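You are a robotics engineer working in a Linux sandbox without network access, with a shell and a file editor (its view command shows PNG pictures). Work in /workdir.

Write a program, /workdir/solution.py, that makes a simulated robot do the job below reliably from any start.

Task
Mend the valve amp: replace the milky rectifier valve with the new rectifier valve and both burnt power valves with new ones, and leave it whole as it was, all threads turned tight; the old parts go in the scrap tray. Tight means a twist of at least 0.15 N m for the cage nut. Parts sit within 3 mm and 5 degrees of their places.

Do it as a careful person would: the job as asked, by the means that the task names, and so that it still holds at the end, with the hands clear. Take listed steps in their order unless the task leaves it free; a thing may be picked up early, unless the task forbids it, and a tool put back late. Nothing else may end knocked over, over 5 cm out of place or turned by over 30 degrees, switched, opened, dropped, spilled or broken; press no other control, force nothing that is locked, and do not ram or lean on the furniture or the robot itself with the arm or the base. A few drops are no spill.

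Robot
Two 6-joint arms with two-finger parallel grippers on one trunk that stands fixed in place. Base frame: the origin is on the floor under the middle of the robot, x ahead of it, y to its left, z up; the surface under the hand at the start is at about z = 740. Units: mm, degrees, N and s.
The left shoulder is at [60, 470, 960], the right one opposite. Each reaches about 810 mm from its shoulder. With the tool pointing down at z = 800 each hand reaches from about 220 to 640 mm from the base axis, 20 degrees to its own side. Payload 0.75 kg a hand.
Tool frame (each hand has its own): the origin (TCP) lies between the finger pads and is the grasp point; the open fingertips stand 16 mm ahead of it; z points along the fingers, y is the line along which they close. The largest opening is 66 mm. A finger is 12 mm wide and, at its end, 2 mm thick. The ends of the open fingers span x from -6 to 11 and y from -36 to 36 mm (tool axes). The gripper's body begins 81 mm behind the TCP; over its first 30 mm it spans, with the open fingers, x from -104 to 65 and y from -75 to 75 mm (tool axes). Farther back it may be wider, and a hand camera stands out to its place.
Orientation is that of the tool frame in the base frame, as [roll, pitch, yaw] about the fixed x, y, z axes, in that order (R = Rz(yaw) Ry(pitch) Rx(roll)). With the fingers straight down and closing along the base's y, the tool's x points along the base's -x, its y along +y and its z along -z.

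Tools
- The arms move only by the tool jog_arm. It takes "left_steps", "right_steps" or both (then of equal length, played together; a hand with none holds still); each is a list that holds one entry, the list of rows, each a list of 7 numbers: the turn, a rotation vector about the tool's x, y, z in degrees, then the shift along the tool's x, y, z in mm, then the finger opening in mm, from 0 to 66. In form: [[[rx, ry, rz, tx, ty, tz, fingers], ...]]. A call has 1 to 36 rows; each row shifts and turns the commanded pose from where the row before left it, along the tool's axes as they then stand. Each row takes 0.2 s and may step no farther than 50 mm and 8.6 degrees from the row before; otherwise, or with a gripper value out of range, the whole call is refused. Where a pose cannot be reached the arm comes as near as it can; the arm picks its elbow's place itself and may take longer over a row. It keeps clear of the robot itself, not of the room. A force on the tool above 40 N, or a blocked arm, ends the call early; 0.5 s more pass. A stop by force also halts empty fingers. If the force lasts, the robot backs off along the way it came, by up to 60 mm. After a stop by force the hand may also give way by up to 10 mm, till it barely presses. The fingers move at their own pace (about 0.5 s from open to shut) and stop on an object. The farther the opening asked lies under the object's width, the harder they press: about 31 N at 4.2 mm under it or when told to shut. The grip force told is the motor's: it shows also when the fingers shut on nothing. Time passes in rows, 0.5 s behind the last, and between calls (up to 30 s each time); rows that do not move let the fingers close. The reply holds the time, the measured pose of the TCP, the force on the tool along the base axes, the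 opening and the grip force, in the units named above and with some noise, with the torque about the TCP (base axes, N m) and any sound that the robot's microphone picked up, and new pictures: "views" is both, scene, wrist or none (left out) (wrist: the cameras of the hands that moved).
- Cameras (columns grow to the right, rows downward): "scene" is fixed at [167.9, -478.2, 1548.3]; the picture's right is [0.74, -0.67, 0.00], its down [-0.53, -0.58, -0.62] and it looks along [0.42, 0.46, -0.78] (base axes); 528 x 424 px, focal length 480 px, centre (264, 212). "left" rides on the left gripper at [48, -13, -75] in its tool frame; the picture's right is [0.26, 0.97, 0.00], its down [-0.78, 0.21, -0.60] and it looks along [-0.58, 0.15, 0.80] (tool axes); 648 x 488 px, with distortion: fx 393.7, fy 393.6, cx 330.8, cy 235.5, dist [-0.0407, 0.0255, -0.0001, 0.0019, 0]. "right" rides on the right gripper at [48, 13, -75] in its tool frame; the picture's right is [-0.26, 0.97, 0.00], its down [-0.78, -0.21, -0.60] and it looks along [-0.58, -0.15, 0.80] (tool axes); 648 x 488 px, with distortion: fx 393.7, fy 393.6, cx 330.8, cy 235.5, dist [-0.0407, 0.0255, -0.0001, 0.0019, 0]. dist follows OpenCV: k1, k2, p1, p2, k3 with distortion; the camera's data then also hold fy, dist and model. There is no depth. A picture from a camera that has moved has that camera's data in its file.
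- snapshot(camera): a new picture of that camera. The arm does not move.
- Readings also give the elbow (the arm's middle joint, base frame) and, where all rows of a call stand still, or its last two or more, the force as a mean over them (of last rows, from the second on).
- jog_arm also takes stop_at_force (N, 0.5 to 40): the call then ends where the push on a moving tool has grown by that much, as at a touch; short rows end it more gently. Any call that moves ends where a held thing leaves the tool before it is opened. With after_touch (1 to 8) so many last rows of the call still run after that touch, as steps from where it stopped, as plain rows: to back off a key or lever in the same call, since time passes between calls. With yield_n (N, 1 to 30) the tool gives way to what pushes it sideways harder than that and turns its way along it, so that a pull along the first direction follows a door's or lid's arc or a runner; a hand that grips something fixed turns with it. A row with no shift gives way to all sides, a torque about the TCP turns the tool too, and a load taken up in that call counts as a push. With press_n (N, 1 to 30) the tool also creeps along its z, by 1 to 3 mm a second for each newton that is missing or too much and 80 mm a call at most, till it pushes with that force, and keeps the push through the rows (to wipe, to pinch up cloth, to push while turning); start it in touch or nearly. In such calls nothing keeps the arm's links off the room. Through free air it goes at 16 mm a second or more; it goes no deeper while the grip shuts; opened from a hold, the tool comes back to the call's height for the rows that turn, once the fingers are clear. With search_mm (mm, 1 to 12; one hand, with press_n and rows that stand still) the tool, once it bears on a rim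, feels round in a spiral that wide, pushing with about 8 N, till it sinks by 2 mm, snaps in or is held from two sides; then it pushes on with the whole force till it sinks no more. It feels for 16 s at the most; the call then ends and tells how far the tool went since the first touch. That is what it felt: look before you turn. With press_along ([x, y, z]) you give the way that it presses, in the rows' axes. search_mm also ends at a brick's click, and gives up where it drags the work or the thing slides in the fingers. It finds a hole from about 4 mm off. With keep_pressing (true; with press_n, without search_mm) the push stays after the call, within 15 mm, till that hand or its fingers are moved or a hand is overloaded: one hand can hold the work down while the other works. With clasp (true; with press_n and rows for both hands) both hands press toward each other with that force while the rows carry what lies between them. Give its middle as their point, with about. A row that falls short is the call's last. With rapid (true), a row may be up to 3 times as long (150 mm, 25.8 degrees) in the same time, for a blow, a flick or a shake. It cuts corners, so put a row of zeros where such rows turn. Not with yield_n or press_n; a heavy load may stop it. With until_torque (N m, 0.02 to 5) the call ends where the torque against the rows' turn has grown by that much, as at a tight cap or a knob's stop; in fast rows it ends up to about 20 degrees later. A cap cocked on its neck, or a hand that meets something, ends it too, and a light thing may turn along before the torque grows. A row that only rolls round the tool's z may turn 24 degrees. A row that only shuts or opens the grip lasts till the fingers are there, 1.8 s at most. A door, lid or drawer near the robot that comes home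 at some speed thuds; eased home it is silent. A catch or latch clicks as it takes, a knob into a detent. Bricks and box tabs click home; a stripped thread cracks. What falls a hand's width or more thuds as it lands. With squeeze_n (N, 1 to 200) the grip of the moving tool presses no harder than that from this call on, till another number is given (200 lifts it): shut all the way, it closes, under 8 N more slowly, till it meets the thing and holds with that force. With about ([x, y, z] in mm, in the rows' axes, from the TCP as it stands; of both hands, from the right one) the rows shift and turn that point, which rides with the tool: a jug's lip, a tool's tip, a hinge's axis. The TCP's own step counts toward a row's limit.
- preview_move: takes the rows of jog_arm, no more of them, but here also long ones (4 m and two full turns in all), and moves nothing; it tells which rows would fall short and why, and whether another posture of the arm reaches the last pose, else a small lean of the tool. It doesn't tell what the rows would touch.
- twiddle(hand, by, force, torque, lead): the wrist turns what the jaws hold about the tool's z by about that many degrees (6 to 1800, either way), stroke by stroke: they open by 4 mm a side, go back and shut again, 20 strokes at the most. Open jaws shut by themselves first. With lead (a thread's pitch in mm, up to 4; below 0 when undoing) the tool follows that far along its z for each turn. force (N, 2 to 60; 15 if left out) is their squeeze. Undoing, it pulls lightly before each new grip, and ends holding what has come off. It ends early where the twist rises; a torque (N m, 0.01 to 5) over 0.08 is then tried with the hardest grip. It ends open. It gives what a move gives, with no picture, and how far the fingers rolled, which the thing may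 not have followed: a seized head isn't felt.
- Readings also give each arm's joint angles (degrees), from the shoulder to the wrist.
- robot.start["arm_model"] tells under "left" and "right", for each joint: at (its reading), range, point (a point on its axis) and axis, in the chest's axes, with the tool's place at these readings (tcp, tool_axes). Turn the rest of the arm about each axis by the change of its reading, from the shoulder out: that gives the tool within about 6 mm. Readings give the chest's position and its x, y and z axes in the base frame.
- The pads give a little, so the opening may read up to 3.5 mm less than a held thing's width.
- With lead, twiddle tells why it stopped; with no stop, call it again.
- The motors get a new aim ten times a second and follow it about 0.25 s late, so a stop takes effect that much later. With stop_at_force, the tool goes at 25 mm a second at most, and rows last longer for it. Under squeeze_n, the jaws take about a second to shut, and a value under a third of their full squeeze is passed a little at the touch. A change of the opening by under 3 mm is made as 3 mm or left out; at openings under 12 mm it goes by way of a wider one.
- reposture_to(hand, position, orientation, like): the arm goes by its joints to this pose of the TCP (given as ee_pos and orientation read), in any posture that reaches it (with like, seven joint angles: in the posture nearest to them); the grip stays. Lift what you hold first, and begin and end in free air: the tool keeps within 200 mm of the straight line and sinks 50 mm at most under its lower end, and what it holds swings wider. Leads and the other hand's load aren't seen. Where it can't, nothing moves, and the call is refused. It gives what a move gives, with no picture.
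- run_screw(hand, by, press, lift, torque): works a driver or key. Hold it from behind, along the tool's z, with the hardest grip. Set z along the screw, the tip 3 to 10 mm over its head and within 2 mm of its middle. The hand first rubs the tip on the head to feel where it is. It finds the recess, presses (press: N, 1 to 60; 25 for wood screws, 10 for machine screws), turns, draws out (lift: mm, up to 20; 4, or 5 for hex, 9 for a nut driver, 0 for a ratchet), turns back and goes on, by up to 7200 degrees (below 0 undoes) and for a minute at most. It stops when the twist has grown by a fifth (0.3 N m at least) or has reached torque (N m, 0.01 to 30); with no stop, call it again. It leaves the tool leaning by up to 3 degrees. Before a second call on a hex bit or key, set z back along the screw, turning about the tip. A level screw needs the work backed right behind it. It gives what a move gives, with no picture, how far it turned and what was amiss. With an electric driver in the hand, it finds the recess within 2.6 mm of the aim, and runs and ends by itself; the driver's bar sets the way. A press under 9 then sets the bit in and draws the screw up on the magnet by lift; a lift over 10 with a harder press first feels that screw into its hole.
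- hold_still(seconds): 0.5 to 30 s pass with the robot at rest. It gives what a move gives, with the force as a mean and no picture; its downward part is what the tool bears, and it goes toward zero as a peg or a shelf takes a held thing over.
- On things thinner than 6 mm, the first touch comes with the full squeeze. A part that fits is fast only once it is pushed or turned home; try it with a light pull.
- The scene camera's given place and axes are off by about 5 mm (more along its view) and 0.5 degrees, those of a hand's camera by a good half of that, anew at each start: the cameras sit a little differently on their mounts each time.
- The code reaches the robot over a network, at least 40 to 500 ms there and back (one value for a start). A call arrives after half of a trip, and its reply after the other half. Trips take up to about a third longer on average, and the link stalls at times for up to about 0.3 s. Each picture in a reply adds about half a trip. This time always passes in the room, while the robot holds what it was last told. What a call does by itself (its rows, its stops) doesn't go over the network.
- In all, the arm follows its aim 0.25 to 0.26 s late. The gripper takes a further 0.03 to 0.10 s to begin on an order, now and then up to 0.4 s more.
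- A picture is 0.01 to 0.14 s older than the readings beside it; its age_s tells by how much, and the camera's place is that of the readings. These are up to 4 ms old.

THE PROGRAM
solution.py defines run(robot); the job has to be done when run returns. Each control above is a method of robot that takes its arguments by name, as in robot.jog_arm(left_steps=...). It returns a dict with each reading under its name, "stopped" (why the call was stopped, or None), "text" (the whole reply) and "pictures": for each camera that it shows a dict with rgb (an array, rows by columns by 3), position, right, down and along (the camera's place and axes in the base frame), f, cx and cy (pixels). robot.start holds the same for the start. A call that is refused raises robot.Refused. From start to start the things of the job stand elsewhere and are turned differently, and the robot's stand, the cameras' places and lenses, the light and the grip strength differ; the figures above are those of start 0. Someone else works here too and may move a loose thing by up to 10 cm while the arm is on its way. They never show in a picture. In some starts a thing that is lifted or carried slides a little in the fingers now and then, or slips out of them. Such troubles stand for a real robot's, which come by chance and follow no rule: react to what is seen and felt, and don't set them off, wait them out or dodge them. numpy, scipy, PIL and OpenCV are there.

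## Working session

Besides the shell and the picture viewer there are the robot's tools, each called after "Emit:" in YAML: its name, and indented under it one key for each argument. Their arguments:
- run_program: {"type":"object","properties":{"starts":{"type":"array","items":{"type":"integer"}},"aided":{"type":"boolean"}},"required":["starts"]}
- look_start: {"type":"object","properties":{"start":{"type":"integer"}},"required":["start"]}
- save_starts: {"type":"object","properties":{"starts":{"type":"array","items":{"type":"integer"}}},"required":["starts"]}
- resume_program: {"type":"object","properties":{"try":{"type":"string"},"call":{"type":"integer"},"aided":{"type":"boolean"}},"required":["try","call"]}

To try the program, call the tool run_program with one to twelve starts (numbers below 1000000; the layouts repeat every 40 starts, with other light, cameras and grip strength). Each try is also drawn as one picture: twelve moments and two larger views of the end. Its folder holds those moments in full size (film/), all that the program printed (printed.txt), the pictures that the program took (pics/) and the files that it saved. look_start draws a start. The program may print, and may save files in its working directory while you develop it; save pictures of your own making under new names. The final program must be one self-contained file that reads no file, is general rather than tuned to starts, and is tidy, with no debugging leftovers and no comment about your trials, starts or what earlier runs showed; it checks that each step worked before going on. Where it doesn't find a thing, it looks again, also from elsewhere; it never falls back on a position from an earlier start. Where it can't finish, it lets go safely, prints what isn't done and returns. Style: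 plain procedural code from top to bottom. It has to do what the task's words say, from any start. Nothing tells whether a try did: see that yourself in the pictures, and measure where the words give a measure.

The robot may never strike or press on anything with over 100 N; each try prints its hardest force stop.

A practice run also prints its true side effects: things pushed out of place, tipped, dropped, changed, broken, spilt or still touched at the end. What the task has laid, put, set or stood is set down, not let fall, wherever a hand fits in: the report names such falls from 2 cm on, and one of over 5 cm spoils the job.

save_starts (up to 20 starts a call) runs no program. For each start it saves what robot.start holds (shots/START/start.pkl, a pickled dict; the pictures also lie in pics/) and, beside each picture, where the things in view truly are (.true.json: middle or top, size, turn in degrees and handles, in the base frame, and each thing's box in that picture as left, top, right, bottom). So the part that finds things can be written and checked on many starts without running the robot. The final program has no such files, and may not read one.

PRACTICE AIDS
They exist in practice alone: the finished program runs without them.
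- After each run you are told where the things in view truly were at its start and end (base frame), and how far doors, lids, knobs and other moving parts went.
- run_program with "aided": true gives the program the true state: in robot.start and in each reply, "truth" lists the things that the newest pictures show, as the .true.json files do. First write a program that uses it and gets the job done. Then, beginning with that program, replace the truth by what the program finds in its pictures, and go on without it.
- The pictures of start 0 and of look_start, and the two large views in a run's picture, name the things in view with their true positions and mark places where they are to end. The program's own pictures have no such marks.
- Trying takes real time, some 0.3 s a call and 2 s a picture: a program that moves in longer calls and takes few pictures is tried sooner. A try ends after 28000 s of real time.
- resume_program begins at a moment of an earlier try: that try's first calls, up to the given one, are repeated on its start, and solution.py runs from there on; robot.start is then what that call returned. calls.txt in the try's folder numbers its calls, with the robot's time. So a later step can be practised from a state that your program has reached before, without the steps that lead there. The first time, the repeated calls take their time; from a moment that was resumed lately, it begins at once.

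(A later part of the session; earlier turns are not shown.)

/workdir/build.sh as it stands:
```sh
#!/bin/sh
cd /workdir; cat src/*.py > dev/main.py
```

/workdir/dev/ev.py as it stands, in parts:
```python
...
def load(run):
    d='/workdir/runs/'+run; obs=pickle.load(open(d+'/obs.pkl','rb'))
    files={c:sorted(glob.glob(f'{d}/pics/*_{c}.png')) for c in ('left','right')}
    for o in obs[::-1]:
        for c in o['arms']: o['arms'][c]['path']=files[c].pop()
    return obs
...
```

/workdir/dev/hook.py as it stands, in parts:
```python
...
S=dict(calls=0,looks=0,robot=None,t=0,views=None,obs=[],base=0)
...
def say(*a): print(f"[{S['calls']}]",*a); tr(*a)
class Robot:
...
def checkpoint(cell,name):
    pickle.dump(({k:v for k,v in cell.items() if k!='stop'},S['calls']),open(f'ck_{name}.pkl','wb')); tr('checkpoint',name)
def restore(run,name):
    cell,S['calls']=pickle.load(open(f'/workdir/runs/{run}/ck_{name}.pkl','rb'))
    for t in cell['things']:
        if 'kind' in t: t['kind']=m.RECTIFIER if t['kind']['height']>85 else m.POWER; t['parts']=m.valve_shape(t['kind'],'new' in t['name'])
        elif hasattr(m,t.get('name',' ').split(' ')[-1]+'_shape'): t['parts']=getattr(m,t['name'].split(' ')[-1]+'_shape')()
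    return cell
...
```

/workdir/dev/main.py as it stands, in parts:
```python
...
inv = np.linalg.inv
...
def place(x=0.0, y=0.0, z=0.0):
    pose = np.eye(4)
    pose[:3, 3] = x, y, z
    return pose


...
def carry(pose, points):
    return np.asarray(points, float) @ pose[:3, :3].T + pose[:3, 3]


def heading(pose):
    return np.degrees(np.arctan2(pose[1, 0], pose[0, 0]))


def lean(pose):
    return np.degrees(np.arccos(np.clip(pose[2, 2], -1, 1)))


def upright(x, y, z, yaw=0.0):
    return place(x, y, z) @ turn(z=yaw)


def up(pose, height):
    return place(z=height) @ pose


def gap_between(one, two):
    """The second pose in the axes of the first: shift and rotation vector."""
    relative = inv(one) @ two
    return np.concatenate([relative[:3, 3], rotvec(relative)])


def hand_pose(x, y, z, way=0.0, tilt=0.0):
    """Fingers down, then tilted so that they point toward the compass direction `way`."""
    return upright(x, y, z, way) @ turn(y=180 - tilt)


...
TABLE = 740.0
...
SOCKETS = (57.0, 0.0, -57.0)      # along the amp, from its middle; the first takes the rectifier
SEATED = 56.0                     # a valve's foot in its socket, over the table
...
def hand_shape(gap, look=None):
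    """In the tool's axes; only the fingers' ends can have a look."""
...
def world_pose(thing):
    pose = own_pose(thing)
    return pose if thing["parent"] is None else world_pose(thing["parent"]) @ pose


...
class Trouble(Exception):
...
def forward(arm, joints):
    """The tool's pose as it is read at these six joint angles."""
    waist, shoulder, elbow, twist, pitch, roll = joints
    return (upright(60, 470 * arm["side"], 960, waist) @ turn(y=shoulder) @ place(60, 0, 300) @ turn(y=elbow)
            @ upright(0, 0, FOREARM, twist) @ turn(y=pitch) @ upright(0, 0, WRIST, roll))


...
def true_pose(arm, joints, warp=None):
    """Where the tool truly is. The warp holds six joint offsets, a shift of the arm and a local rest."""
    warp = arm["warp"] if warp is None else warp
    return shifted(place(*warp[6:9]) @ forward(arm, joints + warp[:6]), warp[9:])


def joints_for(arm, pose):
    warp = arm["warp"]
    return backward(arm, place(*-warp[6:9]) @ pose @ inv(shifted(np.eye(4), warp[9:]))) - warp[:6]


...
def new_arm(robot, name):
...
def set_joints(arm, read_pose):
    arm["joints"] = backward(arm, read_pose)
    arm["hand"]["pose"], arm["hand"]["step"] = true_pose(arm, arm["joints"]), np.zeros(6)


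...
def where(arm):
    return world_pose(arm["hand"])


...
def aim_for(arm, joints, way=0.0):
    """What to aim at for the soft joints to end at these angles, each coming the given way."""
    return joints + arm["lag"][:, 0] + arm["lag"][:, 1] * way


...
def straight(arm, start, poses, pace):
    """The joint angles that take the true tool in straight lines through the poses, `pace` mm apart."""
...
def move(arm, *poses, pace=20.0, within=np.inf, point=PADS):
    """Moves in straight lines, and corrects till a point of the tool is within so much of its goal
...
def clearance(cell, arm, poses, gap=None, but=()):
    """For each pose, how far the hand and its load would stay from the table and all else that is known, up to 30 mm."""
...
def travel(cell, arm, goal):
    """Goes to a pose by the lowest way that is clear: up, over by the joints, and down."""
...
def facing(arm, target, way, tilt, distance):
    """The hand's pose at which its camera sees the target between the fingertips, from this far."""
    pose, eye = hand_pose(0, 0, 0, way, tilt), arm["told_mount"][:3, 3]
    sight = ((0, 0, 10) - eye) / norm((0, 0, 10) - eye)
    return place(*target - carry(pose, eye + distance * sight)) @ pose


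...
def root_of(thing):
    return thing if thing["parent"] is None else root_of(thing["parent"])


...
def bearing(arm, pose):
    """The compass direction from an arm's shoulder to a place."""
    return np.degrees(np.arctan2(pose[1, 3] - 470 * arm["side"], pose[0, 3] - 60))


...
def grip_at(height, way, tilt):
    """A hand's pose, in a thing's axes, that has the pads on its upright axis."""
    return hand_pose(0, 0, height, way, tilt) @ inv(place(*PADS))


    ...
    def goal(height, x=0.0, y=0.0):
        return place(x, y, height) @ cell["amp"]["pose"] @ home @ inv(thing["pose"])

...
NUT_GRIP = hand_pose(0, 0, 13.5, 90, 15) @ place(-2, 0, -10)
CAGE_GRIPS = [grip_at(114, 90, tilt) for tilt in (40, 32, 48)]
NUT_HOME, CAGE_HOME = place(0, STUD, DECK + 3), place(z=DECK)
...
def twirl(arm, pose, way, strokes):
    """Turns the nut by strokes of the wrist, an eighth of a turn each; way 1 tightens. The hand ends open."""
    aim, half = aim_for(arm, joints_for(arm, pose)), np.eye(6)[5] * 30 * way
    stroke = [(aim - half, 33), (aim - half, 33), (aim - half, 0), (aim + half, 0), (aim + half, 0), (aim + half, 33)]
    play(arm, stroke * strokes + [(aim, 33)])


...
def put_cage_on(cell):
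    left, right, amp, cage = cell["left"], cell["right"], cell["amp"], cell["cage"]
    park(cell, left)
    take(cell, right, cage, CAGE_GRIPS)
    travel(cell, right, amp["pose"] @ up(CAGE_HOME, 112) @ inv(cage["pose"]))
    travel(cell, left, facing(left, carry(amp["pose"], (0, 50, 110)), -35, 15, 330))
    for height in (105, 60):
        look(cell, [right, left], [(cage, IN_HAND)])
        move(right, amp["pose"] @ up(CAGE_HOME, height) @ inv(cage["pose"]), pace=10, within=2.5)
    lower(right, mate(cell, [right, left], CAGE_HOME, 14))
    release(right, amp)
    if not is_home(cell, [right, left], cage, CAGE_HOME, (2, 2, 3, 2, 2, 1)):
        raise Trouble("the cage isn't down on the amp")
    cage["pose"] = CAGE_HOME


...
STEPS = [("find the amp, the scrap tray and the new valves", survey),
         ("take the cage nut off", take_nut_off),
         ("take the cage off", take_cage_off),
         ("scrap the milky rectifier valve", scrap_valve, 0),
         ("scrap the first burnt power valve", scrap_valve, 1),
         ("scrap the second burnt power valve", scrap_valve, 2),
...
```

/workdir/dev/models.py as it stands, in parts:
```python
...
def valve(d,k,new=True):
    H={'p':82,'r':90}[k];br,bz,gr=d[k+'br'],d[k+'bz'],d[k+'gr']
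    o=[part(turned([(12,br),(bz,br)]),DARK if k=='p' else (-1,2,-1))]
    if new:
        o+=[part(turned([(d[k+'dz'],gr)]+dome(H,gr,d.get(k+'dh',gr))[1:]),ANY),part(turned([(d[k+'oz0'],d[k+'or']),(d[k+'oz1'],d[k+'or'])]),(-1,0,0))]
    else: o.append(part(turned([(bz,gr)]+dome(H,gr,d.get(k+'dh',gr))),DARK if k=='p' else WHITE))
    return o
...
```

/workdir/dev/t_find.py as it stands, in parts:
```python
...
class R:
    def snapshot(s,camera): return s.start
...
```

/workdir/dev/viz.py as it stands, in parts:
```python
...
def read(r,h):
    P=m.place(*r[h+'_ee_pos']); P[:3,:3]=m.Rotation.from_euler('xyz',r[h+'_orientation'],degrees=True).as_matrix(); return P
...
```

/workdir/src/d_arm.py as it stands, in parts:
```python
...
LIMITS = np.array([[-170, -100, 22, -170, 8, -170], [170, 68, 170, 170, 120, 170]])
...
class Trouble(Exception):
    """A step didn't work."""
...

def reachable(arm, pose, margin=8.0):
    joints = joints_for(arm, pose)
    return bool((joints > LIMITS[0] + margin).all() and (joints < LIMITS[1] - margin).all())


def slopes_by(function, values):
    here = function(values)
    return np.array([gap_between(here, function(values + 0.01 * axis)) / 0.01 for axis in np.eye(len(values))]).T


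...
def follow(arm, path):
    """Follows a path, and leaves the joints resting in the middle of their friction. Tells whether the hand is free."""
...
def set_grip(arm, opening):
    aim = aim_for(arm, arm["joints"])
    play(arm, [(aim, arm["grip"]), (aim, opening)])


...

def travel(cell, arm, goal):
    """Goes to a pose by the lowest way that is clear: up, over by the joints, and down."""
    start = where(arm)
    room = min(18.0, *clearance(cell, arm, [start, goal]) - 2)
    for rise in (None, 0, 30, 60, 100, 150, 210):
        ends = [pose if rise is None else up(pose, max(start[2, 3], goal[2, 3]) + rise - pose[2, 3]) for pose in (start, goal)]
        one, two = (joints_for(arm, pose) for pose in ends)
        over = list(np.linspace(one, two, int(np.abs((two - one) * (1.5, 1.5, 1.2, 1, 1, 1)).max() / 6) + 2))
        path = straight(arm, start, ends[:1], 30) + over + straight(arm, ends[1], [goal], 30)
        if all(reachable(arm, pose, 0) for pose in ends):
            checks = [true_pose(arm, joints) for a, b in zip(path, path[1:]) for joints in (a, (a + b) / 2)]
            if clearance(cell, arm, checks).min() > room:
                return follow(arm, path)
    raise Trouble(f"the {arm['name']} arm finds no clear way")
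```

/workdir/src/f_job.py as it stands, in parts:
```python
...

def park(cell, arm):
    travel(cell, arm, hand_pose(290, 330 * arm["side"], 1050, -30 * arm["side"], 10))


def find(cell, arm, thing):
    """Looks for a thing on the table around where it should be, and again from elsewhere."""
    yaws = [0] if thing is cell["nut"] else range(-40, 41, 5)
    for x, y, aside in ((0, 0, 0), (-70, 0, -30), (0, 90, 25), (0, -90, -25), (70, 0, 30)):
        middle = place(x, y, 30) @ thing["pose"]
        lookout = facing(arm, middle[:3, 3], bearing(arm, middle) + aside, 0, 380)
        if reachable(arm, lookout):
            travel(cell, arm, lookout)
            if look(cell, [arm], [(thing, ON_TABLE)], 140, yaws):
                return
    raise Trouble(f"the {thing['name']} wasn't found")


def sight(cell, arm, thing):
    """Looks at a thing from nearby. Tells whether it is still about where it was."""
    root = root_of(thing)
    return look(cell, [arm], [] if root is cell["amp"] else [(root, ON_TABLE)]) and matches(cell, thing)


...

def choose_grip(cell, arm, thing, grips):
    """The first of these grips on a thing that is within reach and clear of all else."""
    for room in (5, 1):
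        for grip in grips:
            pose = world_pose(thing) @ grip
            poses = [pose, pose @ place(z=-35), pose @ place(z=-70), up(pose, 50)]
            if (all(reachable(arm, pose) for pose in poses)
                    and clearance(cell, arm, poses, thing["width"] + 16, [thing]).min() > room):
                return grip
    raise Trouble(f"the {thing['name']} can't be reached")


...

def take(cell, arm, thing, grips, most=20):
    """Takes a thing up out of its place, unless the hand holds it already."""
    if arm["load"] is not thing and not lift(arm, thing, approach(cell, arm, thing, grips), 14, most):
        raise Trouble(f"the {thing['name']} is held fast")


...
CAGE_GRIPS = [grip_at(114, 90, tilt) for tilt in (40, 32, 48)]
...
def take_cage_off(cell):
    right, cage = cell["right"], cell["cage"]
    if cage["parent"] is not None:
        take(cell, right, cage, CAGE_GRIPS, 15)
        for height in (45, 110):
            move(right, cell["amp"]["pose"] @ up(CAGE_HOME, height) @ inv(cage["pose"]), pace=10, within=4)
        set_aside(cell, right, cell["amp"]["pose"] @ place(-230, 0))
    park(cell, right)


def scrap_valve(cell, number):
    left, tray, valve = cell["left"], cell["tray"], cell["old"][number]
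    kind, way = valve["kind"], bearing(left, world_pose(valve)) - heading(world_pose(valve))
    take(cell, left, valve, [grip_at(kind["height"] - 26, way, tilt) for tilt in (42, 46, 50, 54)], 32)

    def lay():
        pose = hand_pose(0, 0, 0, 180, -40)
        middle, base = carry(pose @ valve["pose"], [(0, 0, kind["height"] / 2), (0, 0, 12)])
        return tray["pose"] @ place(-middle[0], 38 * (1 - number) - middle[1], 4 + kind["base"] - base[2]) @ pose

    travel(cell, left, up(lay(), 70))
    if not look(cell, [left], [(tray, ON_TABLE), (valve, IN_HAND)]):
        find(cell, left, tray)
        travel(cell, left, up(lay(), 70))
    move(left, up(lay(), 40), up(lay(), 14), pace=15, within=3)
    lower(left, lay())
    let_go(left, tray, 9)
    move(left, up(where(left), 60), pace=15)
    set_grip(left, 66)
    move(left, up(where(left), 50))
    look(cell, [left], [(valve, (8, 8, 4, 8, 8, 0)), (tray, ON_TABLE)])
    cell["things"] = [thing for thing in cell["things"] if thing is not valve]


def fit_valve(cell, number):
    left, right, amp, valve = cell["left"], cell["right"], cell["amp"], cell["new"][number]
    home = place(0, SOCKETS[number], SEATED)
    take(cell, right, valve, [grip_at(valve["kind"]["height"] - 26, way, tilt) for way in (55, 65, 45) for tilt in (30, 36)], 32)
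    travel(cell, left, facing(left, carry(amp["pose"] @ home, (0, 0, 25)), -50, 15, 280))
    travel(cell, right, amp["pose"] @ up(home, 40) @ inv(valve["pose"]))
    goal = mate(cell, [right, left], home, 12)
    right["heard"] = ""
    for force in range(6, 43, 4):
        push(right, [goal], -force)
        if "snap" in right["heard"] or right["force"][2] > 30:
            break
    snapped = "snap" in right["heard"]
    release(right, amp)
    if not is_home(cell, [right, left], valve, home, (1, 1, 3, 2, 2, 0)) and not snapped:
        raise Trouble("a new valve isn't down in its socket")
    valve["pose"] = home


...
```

View /workdir/runs/028_start6/film.png

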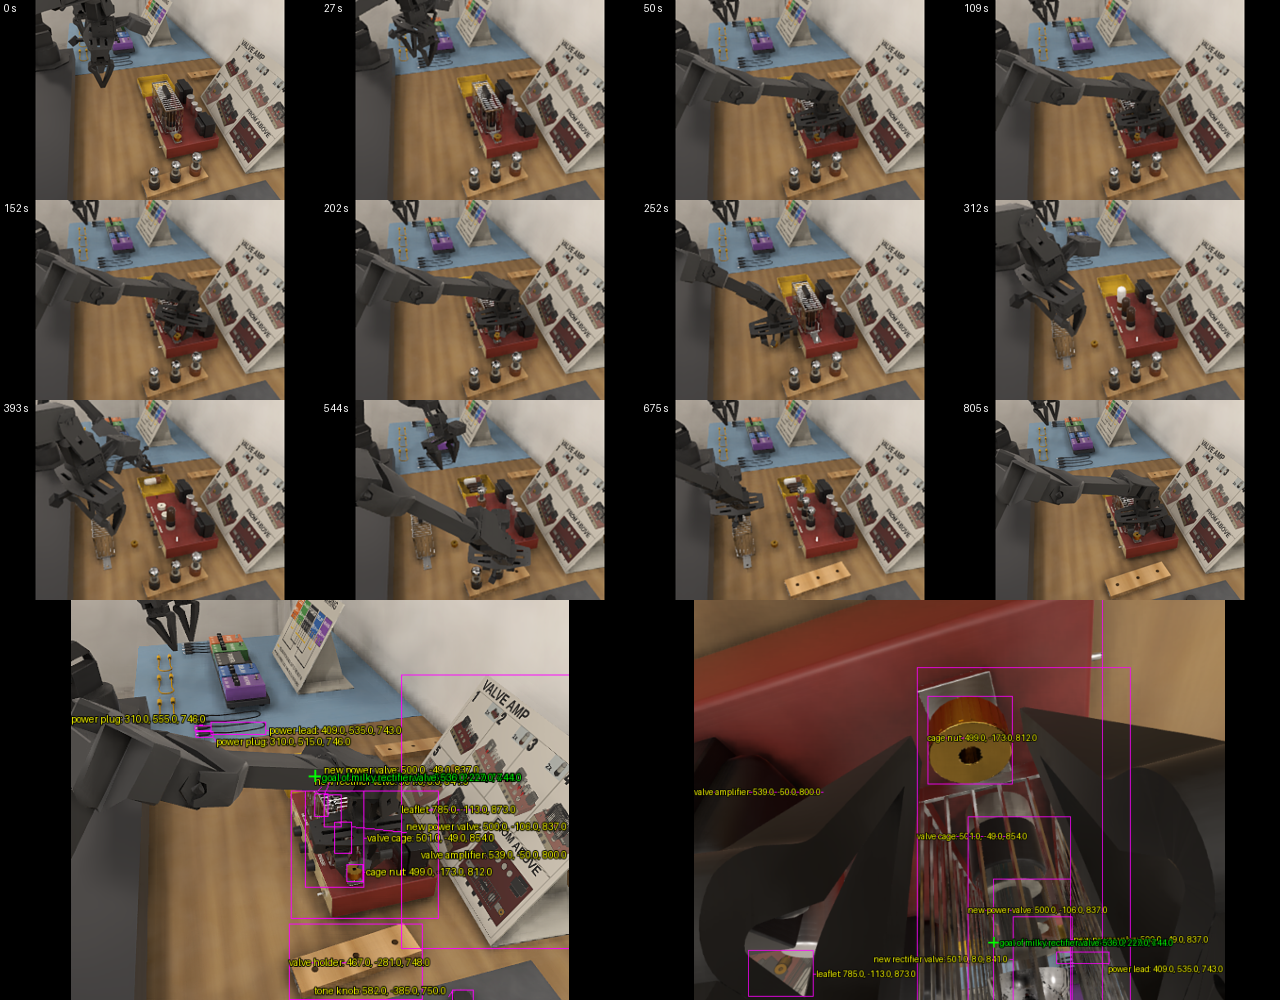

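```bash
cd /workdir
cat > dev/dry.py <<'E'
"""kinematic dry run of the job: ideal arms, looks always succeed"""
import sys,pickle,time,json,glob; sys.path.insert(0,'/workdir/dev')
import main as m; from main import *
np.set_printoptions(precision=0,suppress=True,linewidth=200)
def holder_of(s):
    for f in glob.glob(f'/workdir/shots/{s}/pics/*.true.json'):
        j=json.load(open(f)); j=j if isinstance(j,list) else j.get('things',j)
        for t in j:
            if t['name']=='valve holder': return upright(*t['centre'][:2],740,t['yaw']+90)
LOG=[]; CELL=[None]; CHECK=False; WIDTH={'left':0,'right':0}
def play(arm,steps,rest=2,**k):
    f=sys._getframe(1); n=[]
    while f and f.f_code.co_filename.endswith('main.py'): n.append(f.f_code.co_name); f=f.f_back
    poses=[true_pose(arm,j) for j,_ in steps]
    c=clearance(CELL[0],arm,poses).min() if CHECK else 0
    set_joints(arm,forward(arm,steps[-1][0])); arm['aim']=forward(arm,steps[-1][0]); arm['grip']=steps[-1][1]
    arm['gap']=max(steps[-1][1],WIDTH[arm['name']]); arm['hand']['parts']=hand_shape(arm['gap']); arm['force']=np.zeros(3); arm['heard']='snap'
    LOG.append(f"{arm['name'][0]} {'<'.join(x for x in n if x!='follow')} n={len(steps)} top={max(p[2,3] for p in poses):.0f} {where(arm)[:3,3]} q{arm['joints']} c={c:.0f}")
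def look(cell,arms,loose=(),*a,**k):
    for t in cell['things']: t['match'],t['seen']=1,100
    if loose and loose[0][0] is cell['holder']: cell['holder']['pose']=HOLDER[0]
    if loose and loose[0][0] is cell['tray']: cell['tray']['pose']=TRAY[0]
    return True
_lift=m.lift
def lift(arm,t,*a): WIDTH[arm['name']]=t['width']-1.6; return _lift(arm,t,*a)
def pull(arm,h,most): move(arm,up(where(arm),h)); return True
def lower(arm,pose,most=15): move(arm,pose)
def find_amp(cell,arm):
    travel(cell, arm, facing(arm, (520, 0, TABLE + 40), -30 * arm["side"], 8, 450))
    return inv(place(501,-50,740))@where(arm),place(501,-50,740)
m.play=play; m.look=look; m.lift=lift; m.pull=pull; m.lower=lower; m.learn_lag=lambda *a:None; m.find_amp=find_amp; m.learn_warp=lambda a:None
m.push=lambda arm,poses,f,p=None: move(arm,up(poses[-1],-3))
HOLDER=[None]; TRAY=[place(537,230,740)]
def dry(start,rng=None,after=None,steps=None):
    class R: pass
    r=R(); r.start=pickle.load(open(f'/workdir/shots/{start}/start.pkl','rb'))
    cell=CELL[0]=dict(left=new_arm(r,'left'),right=new_arm(r,'right')); LOG.clear(); HOLDER[0]=holder_of(start)
    for a in cell.values():
        a['lag']*=0
        if rng is not None: a['warp'][:9]=rng.normal(size=9)*([2.5]*6+[6,6,3]); set_joints(a,forward(a,a['joints']))
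    for k,(text,step,*args) in enumerate(STEPS[:steps]):
        try:
            step(cell,*args)
            if after: after(cell,k)
        except Trouble as t: return f'{text}: {t} | '+LOG[-1]
if __name__=='__main__':
    for s in map(int,sys.argv[1:]):
        t=time.time(); print(s,holder_of(s)[:2,3],round(heading(holder_of(s))),dry(s,np.random.default_rng(s),steps=11),f'{time.time()-t:.0f}s',flush=True)
E
python3 dev/dry.py 5 21 6; python3 - <<'E'
import sys; sys.path.insert(0,'/workdir/dev')
import os; os.chdir('/tmp')
import hook, main as m, numpy as np
from main import *
cell=hook.restore('028_start5','s5'); R=cell['right']; print(R['warp'],cell['left']['warp'])
v=cell['new'][0]; g=grip_at(64.5,55,30)
for h in (0,34,64,100,150): print(h,joints_for(R,up(world_pose(v)@g,h)),joints_for(R,cell['amp']['pose']@place(0,57,56+40+h)@g))
E
```

```text
5 [ 515. -292.] 8 scrap the second burnt power valve: the old valve can't be reached | l move<scrap_valve n=7 top=880 [514. 230. 880.] q[-34.  25. 107.  52.  25. 101.] c=0 2s
[-0.3  0.2 -0.5 -0.1  0.7 -0.8 -4.7  8.6  0.9 -0.2  0.2 -0.9 -0.  -0.1  0. ] [-0.9 -0.  -0.1  1.9  1.1 -2.   3.8  5.1 -1.1  0.1  0.2 -0.1 -0.  -0.  -0.1]
0 [ 11.5  38.2  86.4  35.9  41.  -74.6] [ 45.8  44.7  55.1   5.9  50.3 -10.5]
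34 [ 11.5  34.7  85.4  33.2  44.7 -70.9] [45.8 43.6 50.7  5.5 55.9 -9.9]
64 [ 11.5  32.   83.8  31.1  48.3 -67.8] [45.8 43.4 45.3  5.2 61.4 -9.3]
100 [ 11.5  29.2  81.2  29.   53.  -64.3] [45.8 44.8 35.8  4.9 69.5 -8.5]
150 [ 11.5  26.4  76.   26.6  60.2 -59.9] [45.8 52.3 11.8  4.6 85.9 -7.2]Traceback (most recent call last):
  File "/workdir/dev/dry.py", line 48, in <module>
    t=time.time(); print(s,holder_of(s)[:2,3],round(heading(holder_of(s))),dry(s,np.random.default_rng(s),steps=11),f'{time.time()-t:.0f}s',flush=True)
                           ~~~~~~~~~~~~^^^^^^
TypeError: 'NoneType' object is not subscriptable
```

```bash
cd /workdir; python3 - <<'E'
import sys; sys.path.insert(0,'/workdir/dev')
import os,glob,pickle; os.chdir('/tmp')
import hook, main as m, numpy as np
from main import *
for d in sorted(glob.glob('/workdir/runs/028_*')):
    P=pickle.load(open(d+'/plays.pkl','rb'))
    for n in ('left','right'): print(d[-7:],n,[p for p in P if p['name']==n][-1]['warp'][:9])
cell=hook.restore('028_start5','s5'); R=cell['right']; L=cell['left']
v=cell['new'][0]; g=grip_at(64.5,55,30)
A=cell['amp']['pose']
L['hand']['pose']=facing(L, carry(A@place(0,57,56), (0, 0, 25)), -50, 15, 280)
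start=up(world_pose(v)@g,34); goal=A@place(0,57,96)@g
R['hand']['pose']=start; v.update(pose=inv(g),parent=R['hand'],held=True); R['load']=v; R['gap']=30
for rise in (0,30,60,100):
    ends=[up(p,max(start[2,3],goal[2,3])+rise-p[2,3]) for p in (start,goal)]
    one,two=(joints_for(R,p) for p in ends); path=straight(R,start,ends[:1],30)+list(np.linspace(one,two,9))+straight(R,ends[1],[goal],30)
    poses=[true_pose(R,j) for j in path]
    print(rise,clearance(cell,R,poses),clearance(cell,R,poses,but=[L['hand']]).min())
E
ls shots/21/pics; python3 -c "
import json,glob
for f in glob.glob('/workdir/shots/21/pics/*.true.json'): print(f,[t['name'] for t in json.load(open(f))][:14])" | cut -c1-300
```

```text
start12 left [  2.   -0.3  -0.2  -2.5  -2.1   2.3 -18.7  -2.9  -2.1]
start12 right [ 1.2 -0.1 -0.2 -0.6 -1.1  0.4  3.6 -1.9 -0.7]
start21 left [ -1.5   0.8  -1.3   6.   -0.3  -0.5 -14.5   7.6  -1.8]
start21 right [-0.7 -0.2  0.4  1.4  0.9 -2.6 -4.  13.2  1.6]
_start5 left [-0.9 -0.  -0.1  1.9  1.1 -2.   3.8  5.1 -1.1]
_start5 right [-0.2  0.3 -0.6 -0.2  0.7 -0.8 -4.8  7.9  0.9]
_start6 left [  0.8  -0.1  -0.3   0.7  -1.1  -0.7 -12.6  -7.1  -3.2]
_start6 right [-0.2 -0.1  0.   2.5 -1.7  1.2 -1.5 -7.3  0.1]
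0 [30.  30.  30.  30.  13.5  1.2  4.8 21.9 25.6 26.5 23.  23. ] 1.1906921835018238
30 [30.  30.  30.  30.  30.  29.8 19.4 26.4 30.  30.  30.  21.9 22.9 23. ] 19.449537788753005
60 [30.  30.  30.  30.  30.  30.  30.  30.  30.  30.  30.  21.3 -3.3 12.2 22.9 23. ] 27.900000000000006
100 [ 30.   30.   30.   30.   30.   30.   30.   30.   30.   30.   30.   30.   30.   30.   -8.9 -10.    2.5  23.7  23. ] 27.900000000000006
000_left.json
000_left.png
000_left.true.json
000_right.json
000_right.png
000_right.true.json
000_scene.json
000_scene.png
000_scene.true.jsonTraceback (most recent call last):
  File "<string>", line 3, in <module>
    for f in glob.glob('/workdir/shots/21/pics/*.true.json'): print(f,[t['name'] for t in json.load(open(f))][:14])
                                                                       ~^^^^^^^^
TypeError: string indices must be integers, not 'str'
```

```bash
cd /workdir; python3 - <<'E'
p='src/d_arm.py'; s=open(p).read()
a=s.index('def travel')
s=s[:a]+'''def travel(cell, arm, goal):
    """Goes to a pose by the lowest way that is clear: up, over by the joints, and down."""
    start, best = where(arm), (-np.inf, None)
    room = min(18.0, *clearance(cell, arm, [start, goal]) - 2)
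    top, rises = max(start[2, 3], goal[2, 3]), (0, 30, 60, 100, 150, 210)
    heights = [(top + one, top + two) for one in rises for two in rises]
    for one, two in [(start[2, 3], goal[2, 3])] + sorted(heights, key=lambda pair: (max(pair), -min(pair))):
        ends = up(start, one - start[2, 3]), up(goal, two - goal[2, 3])
        if not all(reachable(arm, pose, 0) for pose in ends):
            continue
        one, two = (joints_for(arm, pose) for pose in ends)
        over = list(np.linspace(one, two, int(np.abs((two - one) * (1.5, 1.5, 1.2, 1, 1, 1)).max() / 6) + 2))
        path = straight(arm, start, ends[:1], 30) + over + straight(arm, ends[1], [goal], 30)
        checks = [true_pose(arm, joints) for a, b in zip(path, path[1:]) for joints in (a, (a + b) / 2)]
        best = max(best, (clearance(cell, arm, checks).min(), path), key=lambda way: way[0])
        if best[0] > room:
            break
    if best[0] < min(room, 8.0):
        raise Trouble(f"the {arm['name']} arm finds no clear way")
    follow(arm, best[1])
'''
open(p,'w').write(s)
p='src/f_job.py'; s=open(p).read()
s=s.replace('''    travel(cell, left, facing(left, carry(amp["pose"] @ home, (0, 0, 25)), -50, 15, 280))
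    travel(cell, right, amp["pose"] @ up(home, 40) @ inv(valve["pose"]))
''','''    travel(cell, right, amp["pose"] @ up(home, 40) @ inv(valve["pose"]))
    travel(cell, left, facing(left, carry(amp["pose"] @ home, (0, 0, 25)), -50, 15, 280))
''')
s=s.replace('''    home = place(0, SOCKETS[number], SEATED)
    take(''','''    home = place(0, SOCKETS[number], SEATED)
    park(cell, left)
    take(''')
s=s.replace("for tilt in (42, 46, 50, 54)]","for tilt in range(42, 63, 4)]")
s=s.replace("for way in (55, 65, 45) for tilt in (30, 36)]","for way in (55, 65, 45) for tilt in (32, 38)]")
s=s.replace('''def park(cell, arm):
    travel(cell, arm, hand_pose(290, 330 * arm["side"], 1050, -30 * arm["side"], 10))''','''def park(cell, arm):
    travel(cell, arm, hand_pose(320, 300 * arm["side"], 1020, -30 * arm["side"], 10))''')
open(p,'w').write(s)
p='dev/dry.py'; s=open(p).read()
s=s.replace("""            if t['name']=='valve holder': return upright(*t['centre'][:2],740,t['yaw']+90)""","""            if t['name']=='valve holder': return upright(*t['centre'][:2],740,t['yaw']+90)
    return upright(545,-307,740,-6)""")
s=s.replace("rng.normal(size=9)*([2.5]*6+[6,6,3])","rng.normal(size=9)*[1.5,.8,1,3.5,2,2.5,12,10,3]")
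open(p,'w').write(s)
E
./build.sh; python3 dev/dry.py $(seq 0 19) > /tmp/d1 & python3 dev/dry.py $(seq 20 39) > /tmp/d2; wait; cat /tmp/d1 /tmp/d2 | cut -c1-220
```

```text
0 [ 484. -302.] 13 None 8s
1 [ 462. -297.] -2 None 8s
2 [ 466. -304.] 5 scrap the second burnt power valve: the old valve can't be reached | l move<scrap_valve n=7 top=880 [514. 230. 880.] q[-37.  23. 104.  60.  26.  99.] c=0 3s
3 [ 445. -279.] 11 scrap the second burnt power valve: the old valve can't be reached | l move<scrap_valve n=7 top=880 [514. 230. 880.] q[-37.  26. 101.  51.  30. 108.] c=0 3s
4 [ 438. -305.] 2 None 8s
5 [ 515. -292.] 8 None 8s
6 [ 458. -283.] 5 None 8s
7 [ 474. -297.] -2 None 8s
8 [ 545. -307.] -6 scrap the second burnt power valve: the old valve can't be reached | l move<scrap_valve n=7 top=880 [514. 230. 880.] q[-34.  25. 104.  52.  34. 104.] c=0 3s
9 [ 450. -285.] -10 fit the second new power valve: the new valve can't be reached | l travel<park<fit_valve n=19 top=1022 [ 320.  300. 1020.] q[-33. -16. 116.  -1.  69.  -4.] c=0 5s
10 [ 490. -285.] 21 None 9s
11 [ 424. -280.] -10 None 8s
12 [ 465. -268.] -15 fit the second new power valve: the new valve can't be reached | l travel<park<fit_valve n=19 top=1022 [ 320.  300. 1020.] q[-30. -16. 114.  -2.  68.   3.] c=0 5s
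13 [ 509. -263.] 3 None 9s
14 [ 507. -277.] 4 None 8s
15 [ 536. -294.] 8 scrap the second burnt power valve: the old valve can't be reached | l move<scrap_valve n=7 top=880 [514. 230. 880.] q[-34.  25. 100.  51.  29. 104.] c=0 3s
16 [ 532. -264.] -7 None 8s
17 [ 506. -275.] -17 fit the second new power valve: the new valve can't be reached | l travel<park<fit_valve n=19 top=1022 [ 320.  300. 1020.] q[-33. -15. 114.   5.  75.  -1.] c=0 5s
18 [ 455. -292.] 15 scrap the second burnt power valve: the old valve can't be reached | l move<scrap_valve n=7 top=880 [514. 230. 880.] q[-36.  24. 104.  57.  25.  99.] c=0 3s
19 [ 516. -309.] 1 None 8s
20 [ 455. -275.] -5 None 8s
21 [ 545. -307.] -6 None 9s
22 [ 499. -316.] -3 scrap the second burnt power valve: the old valve can't be reached | l move<scrap_valve n=7 top=880 [514. 230. 880.] q[-37.  22. 107.  55.  27. 103.] c=0 3s
23 [ 460. -318.] 2 None 8s
24 [ 547. -273.] 15 None 9s
25 [ 481. -299.] 14 None 8s
26 [ 417. -295.] -2 scrap the second burnt power valve: the old valve can't be reached | l move<scrap_valve n=7 top=880 [514. 230. 880.] q[-33.  25. 105.  48.  25. 102.] c=0 3s
27 [ 434. -283.] 19 None 9s
28 [ 538. -285.] -22 None 8s
29 [ 488. -275.] 15 None 9s
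30 [ 545. -307.] -6 scrap the second burnt power valve: the old valve can't be reached | l move<scrap_valve n=7 top=880 [514. 230. 880.] q[-39.  24. 102.  51.  31.  98.] c=0 3s
31 [ 469. -316.] 3 None 8s
32 [ 530. -270.] 12 None 9s
33 [ 446. -299.] 4 None 8s
34 [ 502. -273.] 8 None 8s
35 [ 443. -298.] 19 scrap the second burnt power valve: the old valve can't be reached | l move<scrap_valve n=7 top=880 [514. 230. 880.] q[-33.  23. 101.  48.  26. 105.] c=0 3s
36 [ 483. -263.] 12 None 8s
37 [ 523. -267.] 12 None 8s
38 [ 555. -296.] -10 scrap the second burnt power valve: the old valve can't be reached | l move<scrap_valve n=7 top=880 [514. 230. 880.] q[-38.  24. 101.  47.  29. 101.] c=0 3s
39 [ 474. -255.] -1 None 7s
```

```bash
cd /workdir; cat > /tmp/t6.py <<'E'
import sys; sys.path.insert(0,'/workdir/dev')
import dry; from dry import *
def why(arm,t,grips):
    cell=CELL[0]
    for n,g in grips:
        pose=world_pose(t)@g; poses=[pose,pose@place(z=-35),pose@place(z=-70),up(pose,50)]
        print(n,joints_for(arm,pose),joints_for(arm,poses[2]),joints_for(arm,poses[3]),clearance(cell,arm,poses,t['width']+16,[t]))
print(dry(2,np.random.default_rng(2))); c=CELL[0]; L=c['left']; print(L['warp'][:9]); v=c['old'][2]
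why(L,v,[((a,t),grip_at(56,bearing(L,world_pose(v))+a,t)) for a in (0,) for t in (42,46,50,54,58,62,70)])
print(dry(12,np.random.default_rng(12))); c=CELL[0]; R=c['right']; v=c['new'][2]
why(R,v,[((a,t),grip_at(56,a,t)) for a in (35,45,55,65,80) for t in (24,32,38)])
E
python3 /tmp/t6.py
```

```text
scrap the second burnt power valve: the old valve can't be reached | l move<scrap_valve n=7 top=880 [514. 230. 880.] q[-37.  23. 104.  60.  26.  99.] c=0
[ 0. -0. -0. -9.  4.  3. -4.  8.  1.]
(0, 42) [-53.  67.  28.   9.  41.  -3.] [-53.  47.  56.   9.  32.  -3.] [-53.  70.  12.   9.  54.  -3.] [30. 30. 30. 30.]
(0, 46) [-53.  62.  39.   9.  30.  -3.] [-53.  44.  64.   9.  23.  -3.] [-53.  59.  34.   9.  37.  -3.] [30. 30. 30. 30.]
(0, 50) [-53.  59.  46.   9.  22.  -3.] [-53.  42.  70.   9.  15.  -3.] [-53.  56.  43.   9.  28.  -3.] [30. 30. 30. 30.]
(0, 54) [-53.  58.  52.   9.  14.  -3.] [-53.  41.  75.   9.   7.  -4.] [-53.  53.  50.   9.  20.  -3.] [30. 30. 30. 30.]
(0, 58) [-53.  56.  57.   9.   6.  -4.] [-53.  41.  80.  12.  -1.  -7.] [-53.  52.  55.   9.  12.  -3.] [30. 30. 30. 30.]
(0, 62) [-53.  56.  60.  12.  -1.  -6.] [ -53.   41.   83.  187.    2. -181.] [-53.  51.  59.  10.   5.  -4.] [28. 30. 30. 30.]
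(0, 70) [ -53.   56.   65.  188.    7. -182.] [ -53.   42.   89.  188.   17. -182.] [ -53.   51.   65.  187.    2. -181.] [25. 30. 30. 30.]
fit the second new power valve: the new valve can't be reached | l travel<park<fit_valve n=19 top=1022 [ 320.  300. 1020.] q[-30. -16. 114.  -2.  68.   3.] c=0
(35, 24) [ 35.  15. 130. -23.  13.  47.] [ 37.   0. 133. -11.  24.  35.] [ 35.   7. 128. -11.  22.  34.] [30. 30. 30. 30.]
(35, 32) [ 37.  14. 136. -89.   9. 114.] [ 39.  -2. 141. -40.  15.  65.] [ 37.   5. 134. -38.  13.  61.] [30. 30. 30. 30.]
(35, 38) [  38.   15.  139. -126.   16.  152.] [ 41.  -2. 146. -84.  14. 111.] [ 38.   5. 138. -82.  11. 107.] [30. 30. 30. 30.]
(45, 24) [ 32.  14. 131.  -2.  10.  14.] [ 33.  -0. 134.   2.  22.  11.] [ 32.   6. 129.   2.  21.  10.] [30. 30. 30. 30.]
(45, 32) [  33.   14.  136. -132.    3.  145.] [ 33.  -3. 142. -10.   9.  23.] [ 33.   5. 135.  -9.   8.  21.] [30. 30. 30. 30.]
(45, 38) [  33.   14.  140. -161.   13.  174.] [  34.   -3.  147. -120.    4.  133.] [  33.    4.  139. -113.    3.  125.] [30. 30. 30. 30.]
(55, 24) [ 30.  14. 130.  25.  11. -24.] [ 29.  -0. 134.  17.  23. -16.] [ 30.   6. 129.  17.  21. -15.] [30. 30. 30. 30.]
(55, 32) [  29.   14.  136.  120.    5. -119.] [ 27.  -3. 142.  39.  11. -39.] [ 29.   5. 135.  37.  10. -36.] [30. 30. 30. 30.]
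(55, 38) [  28.   15.  140.  160.   14. -160.] [  26.   -3.  147.  111.    7. -112.] [  28.    4.  139.  107.    6. -106.] [30. 30. 30. 30.]
(65, 24) [ 27.  15. 130.  41.  15. -51.] [ 25.   1. 132.  28.  26. -39.] [ 27.   7. 128.  28.  24. -37.] [30. 30. 30. 30.]
(65, 32) [  25.   15.  135.   96.   12. -107.] [ 22.  -1. 140.  57.  18. -69.] [ 25.   5. 133.  56.  16. -65.] [30. 30. 30. 30.]
(65, 38) [  24.   15.  139.  129.   17. -141.] [  19.   -1.  145.   92.   17. -106.] [  24.    5.  137.   91.   15. -102.] [30. 30. 30. 30.]
(80, 24) [ 24.  16. 127.  49.  22. -75.] [ 20.   3. 129.  37.  33. -65.] [ 24.   8. 125.  37.  30. -62.] [30. 30. 30. 30.]
(80, 32) [  21.   16.  132.   79.   22. -107.] [ 15.   2. 135.  59.  30. -89.] [ 21.   8. 130.  59.  27. -86.] [30. 30. 30. 30.]
(80, 38) [  18.   17.  135.   99.   26. -129.] [  11.    3.  139.   76.   31. -110.] [  18.    8.  134.   78.   27. -106.] [30. 30. 30. 30.]
```

```bash
cd /workdir; python3 - <<'E'
p='src/d_arm.py'; s=open(p).read()
a=s.index('def reachable'); b=s.index('def slopes_by')
s=s[:a]+'''def ease(arm, *poses):
    """How many degrees the joints stay from their limits at these poses."""
    joints = np.array([joints_for(arm, pose) for pose in poses])
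    return min((joints - LIMITS[0]).min(), (LIMITS[1] - joints).min())


'''+s[b:]
s=s.replace("if not all(reachable(arm, pose, 0) for pose in ends):","if ease(arm, *ends) < 0:")
open(p,'w').write(s)
p='src/f_job.py'; s=open(p).read()
s=s.replace("if reachable(arm, lookout):","if ease(arm, lookout) > 3:")
a=s.index('def choose_grip'); b=s.index('def lift')
s=s[:a]+'''def choose_grip(cell, arm, thing, grips, goals):
    """The first of these grips on a thing that leaves the joints and the fingers the most room, here and at its goals."""
    def merit(grip):
        pose = world_pose(thing) @ grip
        poses = [pose, pose @ place(z=-35), pose @ place(z=-70), up(pose, 35)] + [goal @ grip for goal in goals]
        return min(20, ease(arm, *poses), 3 * clearance(cell, arm, poses, thing["width"] + 16, [thing]).min())

    best = max(grips, key=merit)
    if merit(best) < 1:
        raise Trouble(f"the {thing['name']} can't be reached")
    return best


def approach(cell, arm, thing, grips, goals=()):
    """Brings the open fingers around a thing, by sight. Gives the grip that it chose."""
    for _ in range(3):
        grip = choose_grip(cell, arm, thing, grips, goals)
        travel(cell, arm, world_pose(thing) @ grip @ place(z=-70))
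        if sight(cell, arm, thing):
            move(arm, world_pose(thing) @ grip @ place(z=-35), within=3)
            if sight(cell, arm, thing):
                set_grip(arm, thing["width"] + 16)
                move(arm, world_pose(thing) @ grip, pace=10, within=1.6)
                return grip
            move(arm, where(arm) @ place(z=-40))
        find(cell, arm, root_of(thing))
    raise Trouble(f"the {thing['name']} isn't in its place")


'''+s[b:]
s=s.replace('''def take(cell, arm, thing, grips, most=20):''','''def take(cell, arm, thing, grips, goals=(), most=32):''')
s=s.replace("approach(cell, arm, thing, grips), 14, most)","approach(cell, arm, thing, grips, goals), 14, most)")
s=s.replace("take(cell, right, cage, CAGE_GRIPS, 15)","take(cell, right, cage, CAGE_GRIPS, most=15)")
s=s.replace("for tilt in range(42, 63, 4)], 32)","for tilt in range(42, 55, 2)])")
s=s.replace('''    take(cell, right, valve, [grip_at(valve["kind"]["height"] - 26, way, tilt) for way in (55, 65, 45) for tilt in (32, 38)], 32)
''','''    grips = [grip_at(valve["kind"]["height"] - 26, way, tilt) for tilt in (30, 24, 36, 18, 12) for way in (55, 65, 45)]
    take(cell, right, valve, grips, [amp["pose"] @ up(home, height) for height in (0, 60)])
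''')
open(p,'w').write(s)
p='dev/dry.py'; s=open(p).read()
s=s.replace("HOLDER=[None];","""_cg=m.choose_grip; GR=[]
def choose_grip(cell,arm,t,grips,goals):
    g=_cg(cell,arm,t,grips,goals); P=world_pose(t)@g
    GR.append(f"{t['name'][:3]} {(heading(g)+180)%360:.0f}/{180-lean(g):.0f}:{ease(arm,P,P@place(z=-70),*[x@g for x in goals]):.0f}"); return g
m.choose_grip=choose_grip
HOLDER=[None];""").replace("LOG.clear();","LOG.clear(); GR.clear();").replace("f'{time.time()-t:.0f}s',","*GR[4:],")
open(p,'w').write(s)
E
./build.sh; python3 dev/dry.py $(seq 0 19) > /tmp/d1 & python3 dev/dry.py $(seq 20 39) > /tmp/d2; wait; cat /tmp/d1 /tmp/d2 | cut -c1-160
```

```text
0 [ 484. -302.] 13 None old 307/48:11 new 45/36:22 new 45/24:24 new 55/30:24 cag 90/32:21 nut 49/15:22
1 [ 462. -297.] -2 None old 307/48:9 new 55/30:21 new 55/18:23 new 55/12:23 cag 90/32:19 nut 49/15:20
2 [ 466. -304.] 5 None old 307/48:8 new 55/30:23 new 55/18:23 new 65/30:24 cag 90/32:22 nut 49/15:22
3 [ 445. -279.] 11 None old 307/52:7 new 55/30:21 new 55/18:22 new 65/30:25 cag 90/32:22 nut 49/15:22
4 [ 438. -305.] 2 None old 307/50:10 new 65/30:21 new 65/18:21 new 65/12:20 cag 90/32:16 nut 49/15:19
5 [ 515. -292.] 8 put the cage back: the right arm finds no clear way | r move<lift n=7 top=897 [271. -51. 897.] q[ 51.  15. 109.  37.  32. -61.] c=0 old 307/48
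6 [ 458. -283.] 5 None old 307/48:10 new 55/30:23 new 55/18:22 new 65/36:20 cag 90/48:19 nut 79/15:21
7 [ 474. -297.] -2 None old 307/50:9 new 55/30:21 new 55/18:21 new 65/18:23 cag 90/32:21 nut 49/15:23
8 [ 545. -307.] -6 None old 307/54:8 new 55/30:23 new 55/18:23 new 65/18:23 cag 90/48:16 nut 79/15:20
9 [ 450. -285.] -10 None old 307/48:11 new 65/30:15 new 65/18:17 new 65/12:17 cag 90/32:14 nut 79/15:19
10 [ 490. -285.] 21 None old 307/48:10 new 45/36:23 new 45/24:24 new 55/30:28 cag 90/32:22 nut 49/15:22
11 [ 424. -280.] -10 None old 307/48:13 new 65/24:19 new 55/12:20 new 65/12:21 cag 90/48:20 nut 49/15:19
12 [ 465. -268.] -15 None old 307/46:12 new 65/24:21 new 55/12:22 new 55/12:21 cag 90/48:18 nut 79/15:21
13 [ 509. -263.] 3 None old 307/46:11 new 45/30:20 new 45/24:20 new 65/30:21 cag 90/32:20 nut 49/15:21
14 [ 507. -277.] 4 None old 307/50:10 new 55/30:22 new 55/18:23 new 65/18:21 cag 90/32:14 nut 79/15:19
15 [ 536. -294.] 8 None old 307/52:6 new 55/30:25 new 45/24:23 new 55/30:21 cag 90/48:18 nut 49/15:17
16 [ 532. -264.] -7 None old 307/46:13 new 55/30:23 new 55/18:24 new 55/18:20 cag 90/48:17 nut 49/15:17
17 [ 506. -275.] -17 None old 307/50:12 new 65/30:19 new 55/18:21 new 55/12:24 cag 90/48:17 nut 79/15:21
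18 [ 455. -292.] 15 None old 307/48:7 new 55/30:23 new 45/24:21 new 55/30:23 cag 90/48:20 nut 49/15:19
19 [ 516. -309.] 1 None old 307/46:13 new 55/30:20 new 45/24:21 new 65/30:23 cag 90/32:21 nut 49/15:22
20 [ 455. -275.] -5 None old 307/48:12 new 55/30:20 new 55/18:21 new 65/18:21 cag 90/32:23 nut 49/15:23
21 [ 545. -307.] -6 None old 307/48:13 new 55/30:27 new 45/24:23 new 65/30:24 cag 90/32:21 nut 49/15:20
22 [ 499. -316.] -3 None old 307/48:9 new 55/30:19 new 45/18:20 new 65/18:23 cag 90/32:19 nut 49/15:21
23 [ 460. -318.] 2 None old 307/48:11 new 55/30:20 new 55/18:20 new 65/36:20 cag 90/32:17 nut 49/15:18
24 [ 547. -273.] 15 None old 307/46:14 new 45/30:20 new 45/24:25 new 55/30:27 cag 90/32:21 nut 49/15:22
25 [ 481. -299.] 14 None old 307/46:13 new 55/30:25 new 45/24:23 new 55/30:24 cag 90/48:20 nut 49/15:19
26 [ 417. -295.] -2 None old 307/48:9 new 65/30:19 new 65/18:20 new 65/12:22 cag 90/32:20 nut 49/15:21
27 [ 434. -283.] 19 put the cage back: the right arm finds no clear way | r move<lift n=7 top=897 [271. -51. 897.] q[ 55.  17. 108.  40.  35. -63.] c=0 old 307/
28 [ 538. -285.] -22 None old 307/46:13 new 45/30:19 new 45/24:21 new 55/18:25 cag 90/32:23 nut 49/15:24
29 [ 488. -275.] 15 None old 307/48:12 new 45/36:22 new 45/24:23 new 55/30:28 cag 90/40:22 nut 49/15:27
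30 [ 545. -307.] -6 None old 307/52:8 new 55/30:23 new 55/18:24 new 65/30:20 cag 90/48:20 nut 49/15:18
31 [ 469. -316.] 3 put the cage back: the right arm finds no clear way | r move<lift n=7 top=897 [271. -51. 897.] q[ 54.  13. 108.  36.  33. -63.] c=0 old 307/4
32 [ 530. -270.] 12 None old 307/48:14 new 55/30:21 new 45/24:26 new 55/30:23 cag 90/32:19 nut 49/15:19
33 [ 446. -299.] 4 None old 307/50:9 new 45/30:19 new 45/18:20 new 65/30:21 cag 90/32:22 nut 49/15:24
34 [ 502. -273.] 8 None old 307/48:9 new 45/30:20 new 45/24:25 new 55/30:21 cag 90/32:23 nut 49/15:23
35 [ 443. -298.] 19 None old 307/48:8 new 45/36:22 new 45/24:22 new 55/30:24 cag 90/32:20 nut 49/15:22
36 [ 483. -263.] 12 None old 307/48:11 new 45/36:23 new 45/24:24 new 55/30:23 cag 90/40:20 nut 49/15:25
37 [ 523. -267.] 12 None old 307/50:8 new 45/36:22 new 45/24:23 new 55/30:23 cag 90/32:20 nut 49/15:21
38 [ 555. -296.] -10 put the cage back: the right arm finds no clear way | r move<lift n=7 top=897 [271. -51. 897.] q[ 55.  15. 105.  33.  35. -56.] c=0 old 307
39 [ 474. -255.] -1 None old 307/52:10 new 55/30:23 new 55/18:24 new 65/24:21 cag 90/40:21 nut 49/15:21
```

```bash
cd /workdir; python3 - <<'E'
p='src/f_job.py'; s=open(p).read()
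s=s.replace('''        take(cell, right, cage, CAGE_GRIPS, most=15)
''','''        take(cell, right, cage, CAGE_GRIPS, [cell["amp"]["pose"] @ up(CAGE_HOME, 115)], 15)
''')
s=s.replace('''    take(cell, right, cage, CAGE_GRIPS)
''','''    take(cell, right, cage, CAGE_GRIPS, [amp["pose"] @ up(CAGE_HOME, height) for height in (0, 115)])
''')
s=s.replace("for tilt in (40, 32, 48)]","for tilt in (40, 44, 48)]")
open(p,'w').write(s)
E
./build.sh; python3 dev/dry.py 5 27 31 38 9 14| cut -c1-160
cat > solution.py <<'E'
import sys; sys.path.insert(0,'/workdir/dev')
import hook; from hook import say,checkpoint,rel,truth,tr,S
from main import *
import main as m, viz
def run(robot):
    robot=hook.Robot(robot)
    cell=hook.restore('028_start6','s10'); A=cell['amp']['pose']; R=cell['right']; L=cell['left']; nut=cell['nut']
    def t(tag):
        r=robot.snapshot(camera='right'); x=[x for x in r['truth'] if 'cage nut' in x['name']][0]
        say(tag,'F',R['force'],x.get('centre'),x.get('yaw'),x.get('tilt'),R['heard'])
    R['heard']=''
    for k in range(5):
        m.move(R,world_pose(nut)@NUT_GRIP,within=1.5)
        m.twirl(R,world_pose(nut)@NUT_GRIP,1,8)
        nut['pose']=up(nut['pose'],-1)
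        ok=m.look(cell,[R],[(nut,(0,0,2,0,0,0))]); t(f"{k} {ok} z {nut['pose'][2,3]-NUT_HOME[2,3]:.2f} {nut['match']:.2f}")
    checkpoint(cell,'near')
    half=np.eye(6)[5]*14
    G=hand_pose(0,0,13.5,90,8)@place(-1,0,-10)
    n=0
    for k in range(24):
        pose=world_pose(nut)@G
        if k%6==0 or hit: m.move(R,pose,within=1.2)
        aim=aim_for(R,joints_for(R,pose))
        m.play(R,[(aim,34),(aim-half,34),(aim-half,34),(aim-half,0)],rest=1)
        T0=S['reply']['right_wrist_torque'][2]
        hit=m.play(R,[(a,0) for a in np.linspace(aim-half,aim+half,8)[1:]],rest=1,until_torque=.25)
        t(f"{k} hit {hit} T0 {T0} Tz {S['reply']['right_wrist_torque'][2]} roll {R['joints'][5]-aim[5]:.1f} gap {R['gap']} err {gap_between(pose,where(R))[:3]}")
        m.set_grip(R,34)
        n+=hit
        if n>=4: break
    checkpoint(cell,'tight')
E
```

```text
5 [ 515. -292.] 8 None old 307/48:10 new 45/36:22 new 45/24:23 new 65/30:27 cag 90/48:18 nut 49/15:20
27 [ 434. -283.] 19 None old 307/50:9 new 45/36:20 new 45/24:21 new 55/30:24 cag 90/44:20 nut 49/15:23
31 [ 469. -316.] 3 None old 307/46:11 new 45/30:20 new 55/18:20 new 65/30:23 cag 90/48:20 nut 49/15:21
38 [ 555. -296.] -10 None old 307/50:7 new 65/36:20 new 45/24:24 new 65/24:24 cag 90/48:20 nut 49/15:24
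9 [ 450. -285.] -10 None old 307/48:11 new 65/30:15 new 65/18:17 new 65/12:17 cag 90/48:14 nut 79/15:19
14 [ 507. -277.] 4 None old 307/50:10 new 55/30:22 new 55/18:23 new 65/18:21 cag 90/48:13 nut 79/15:19
```

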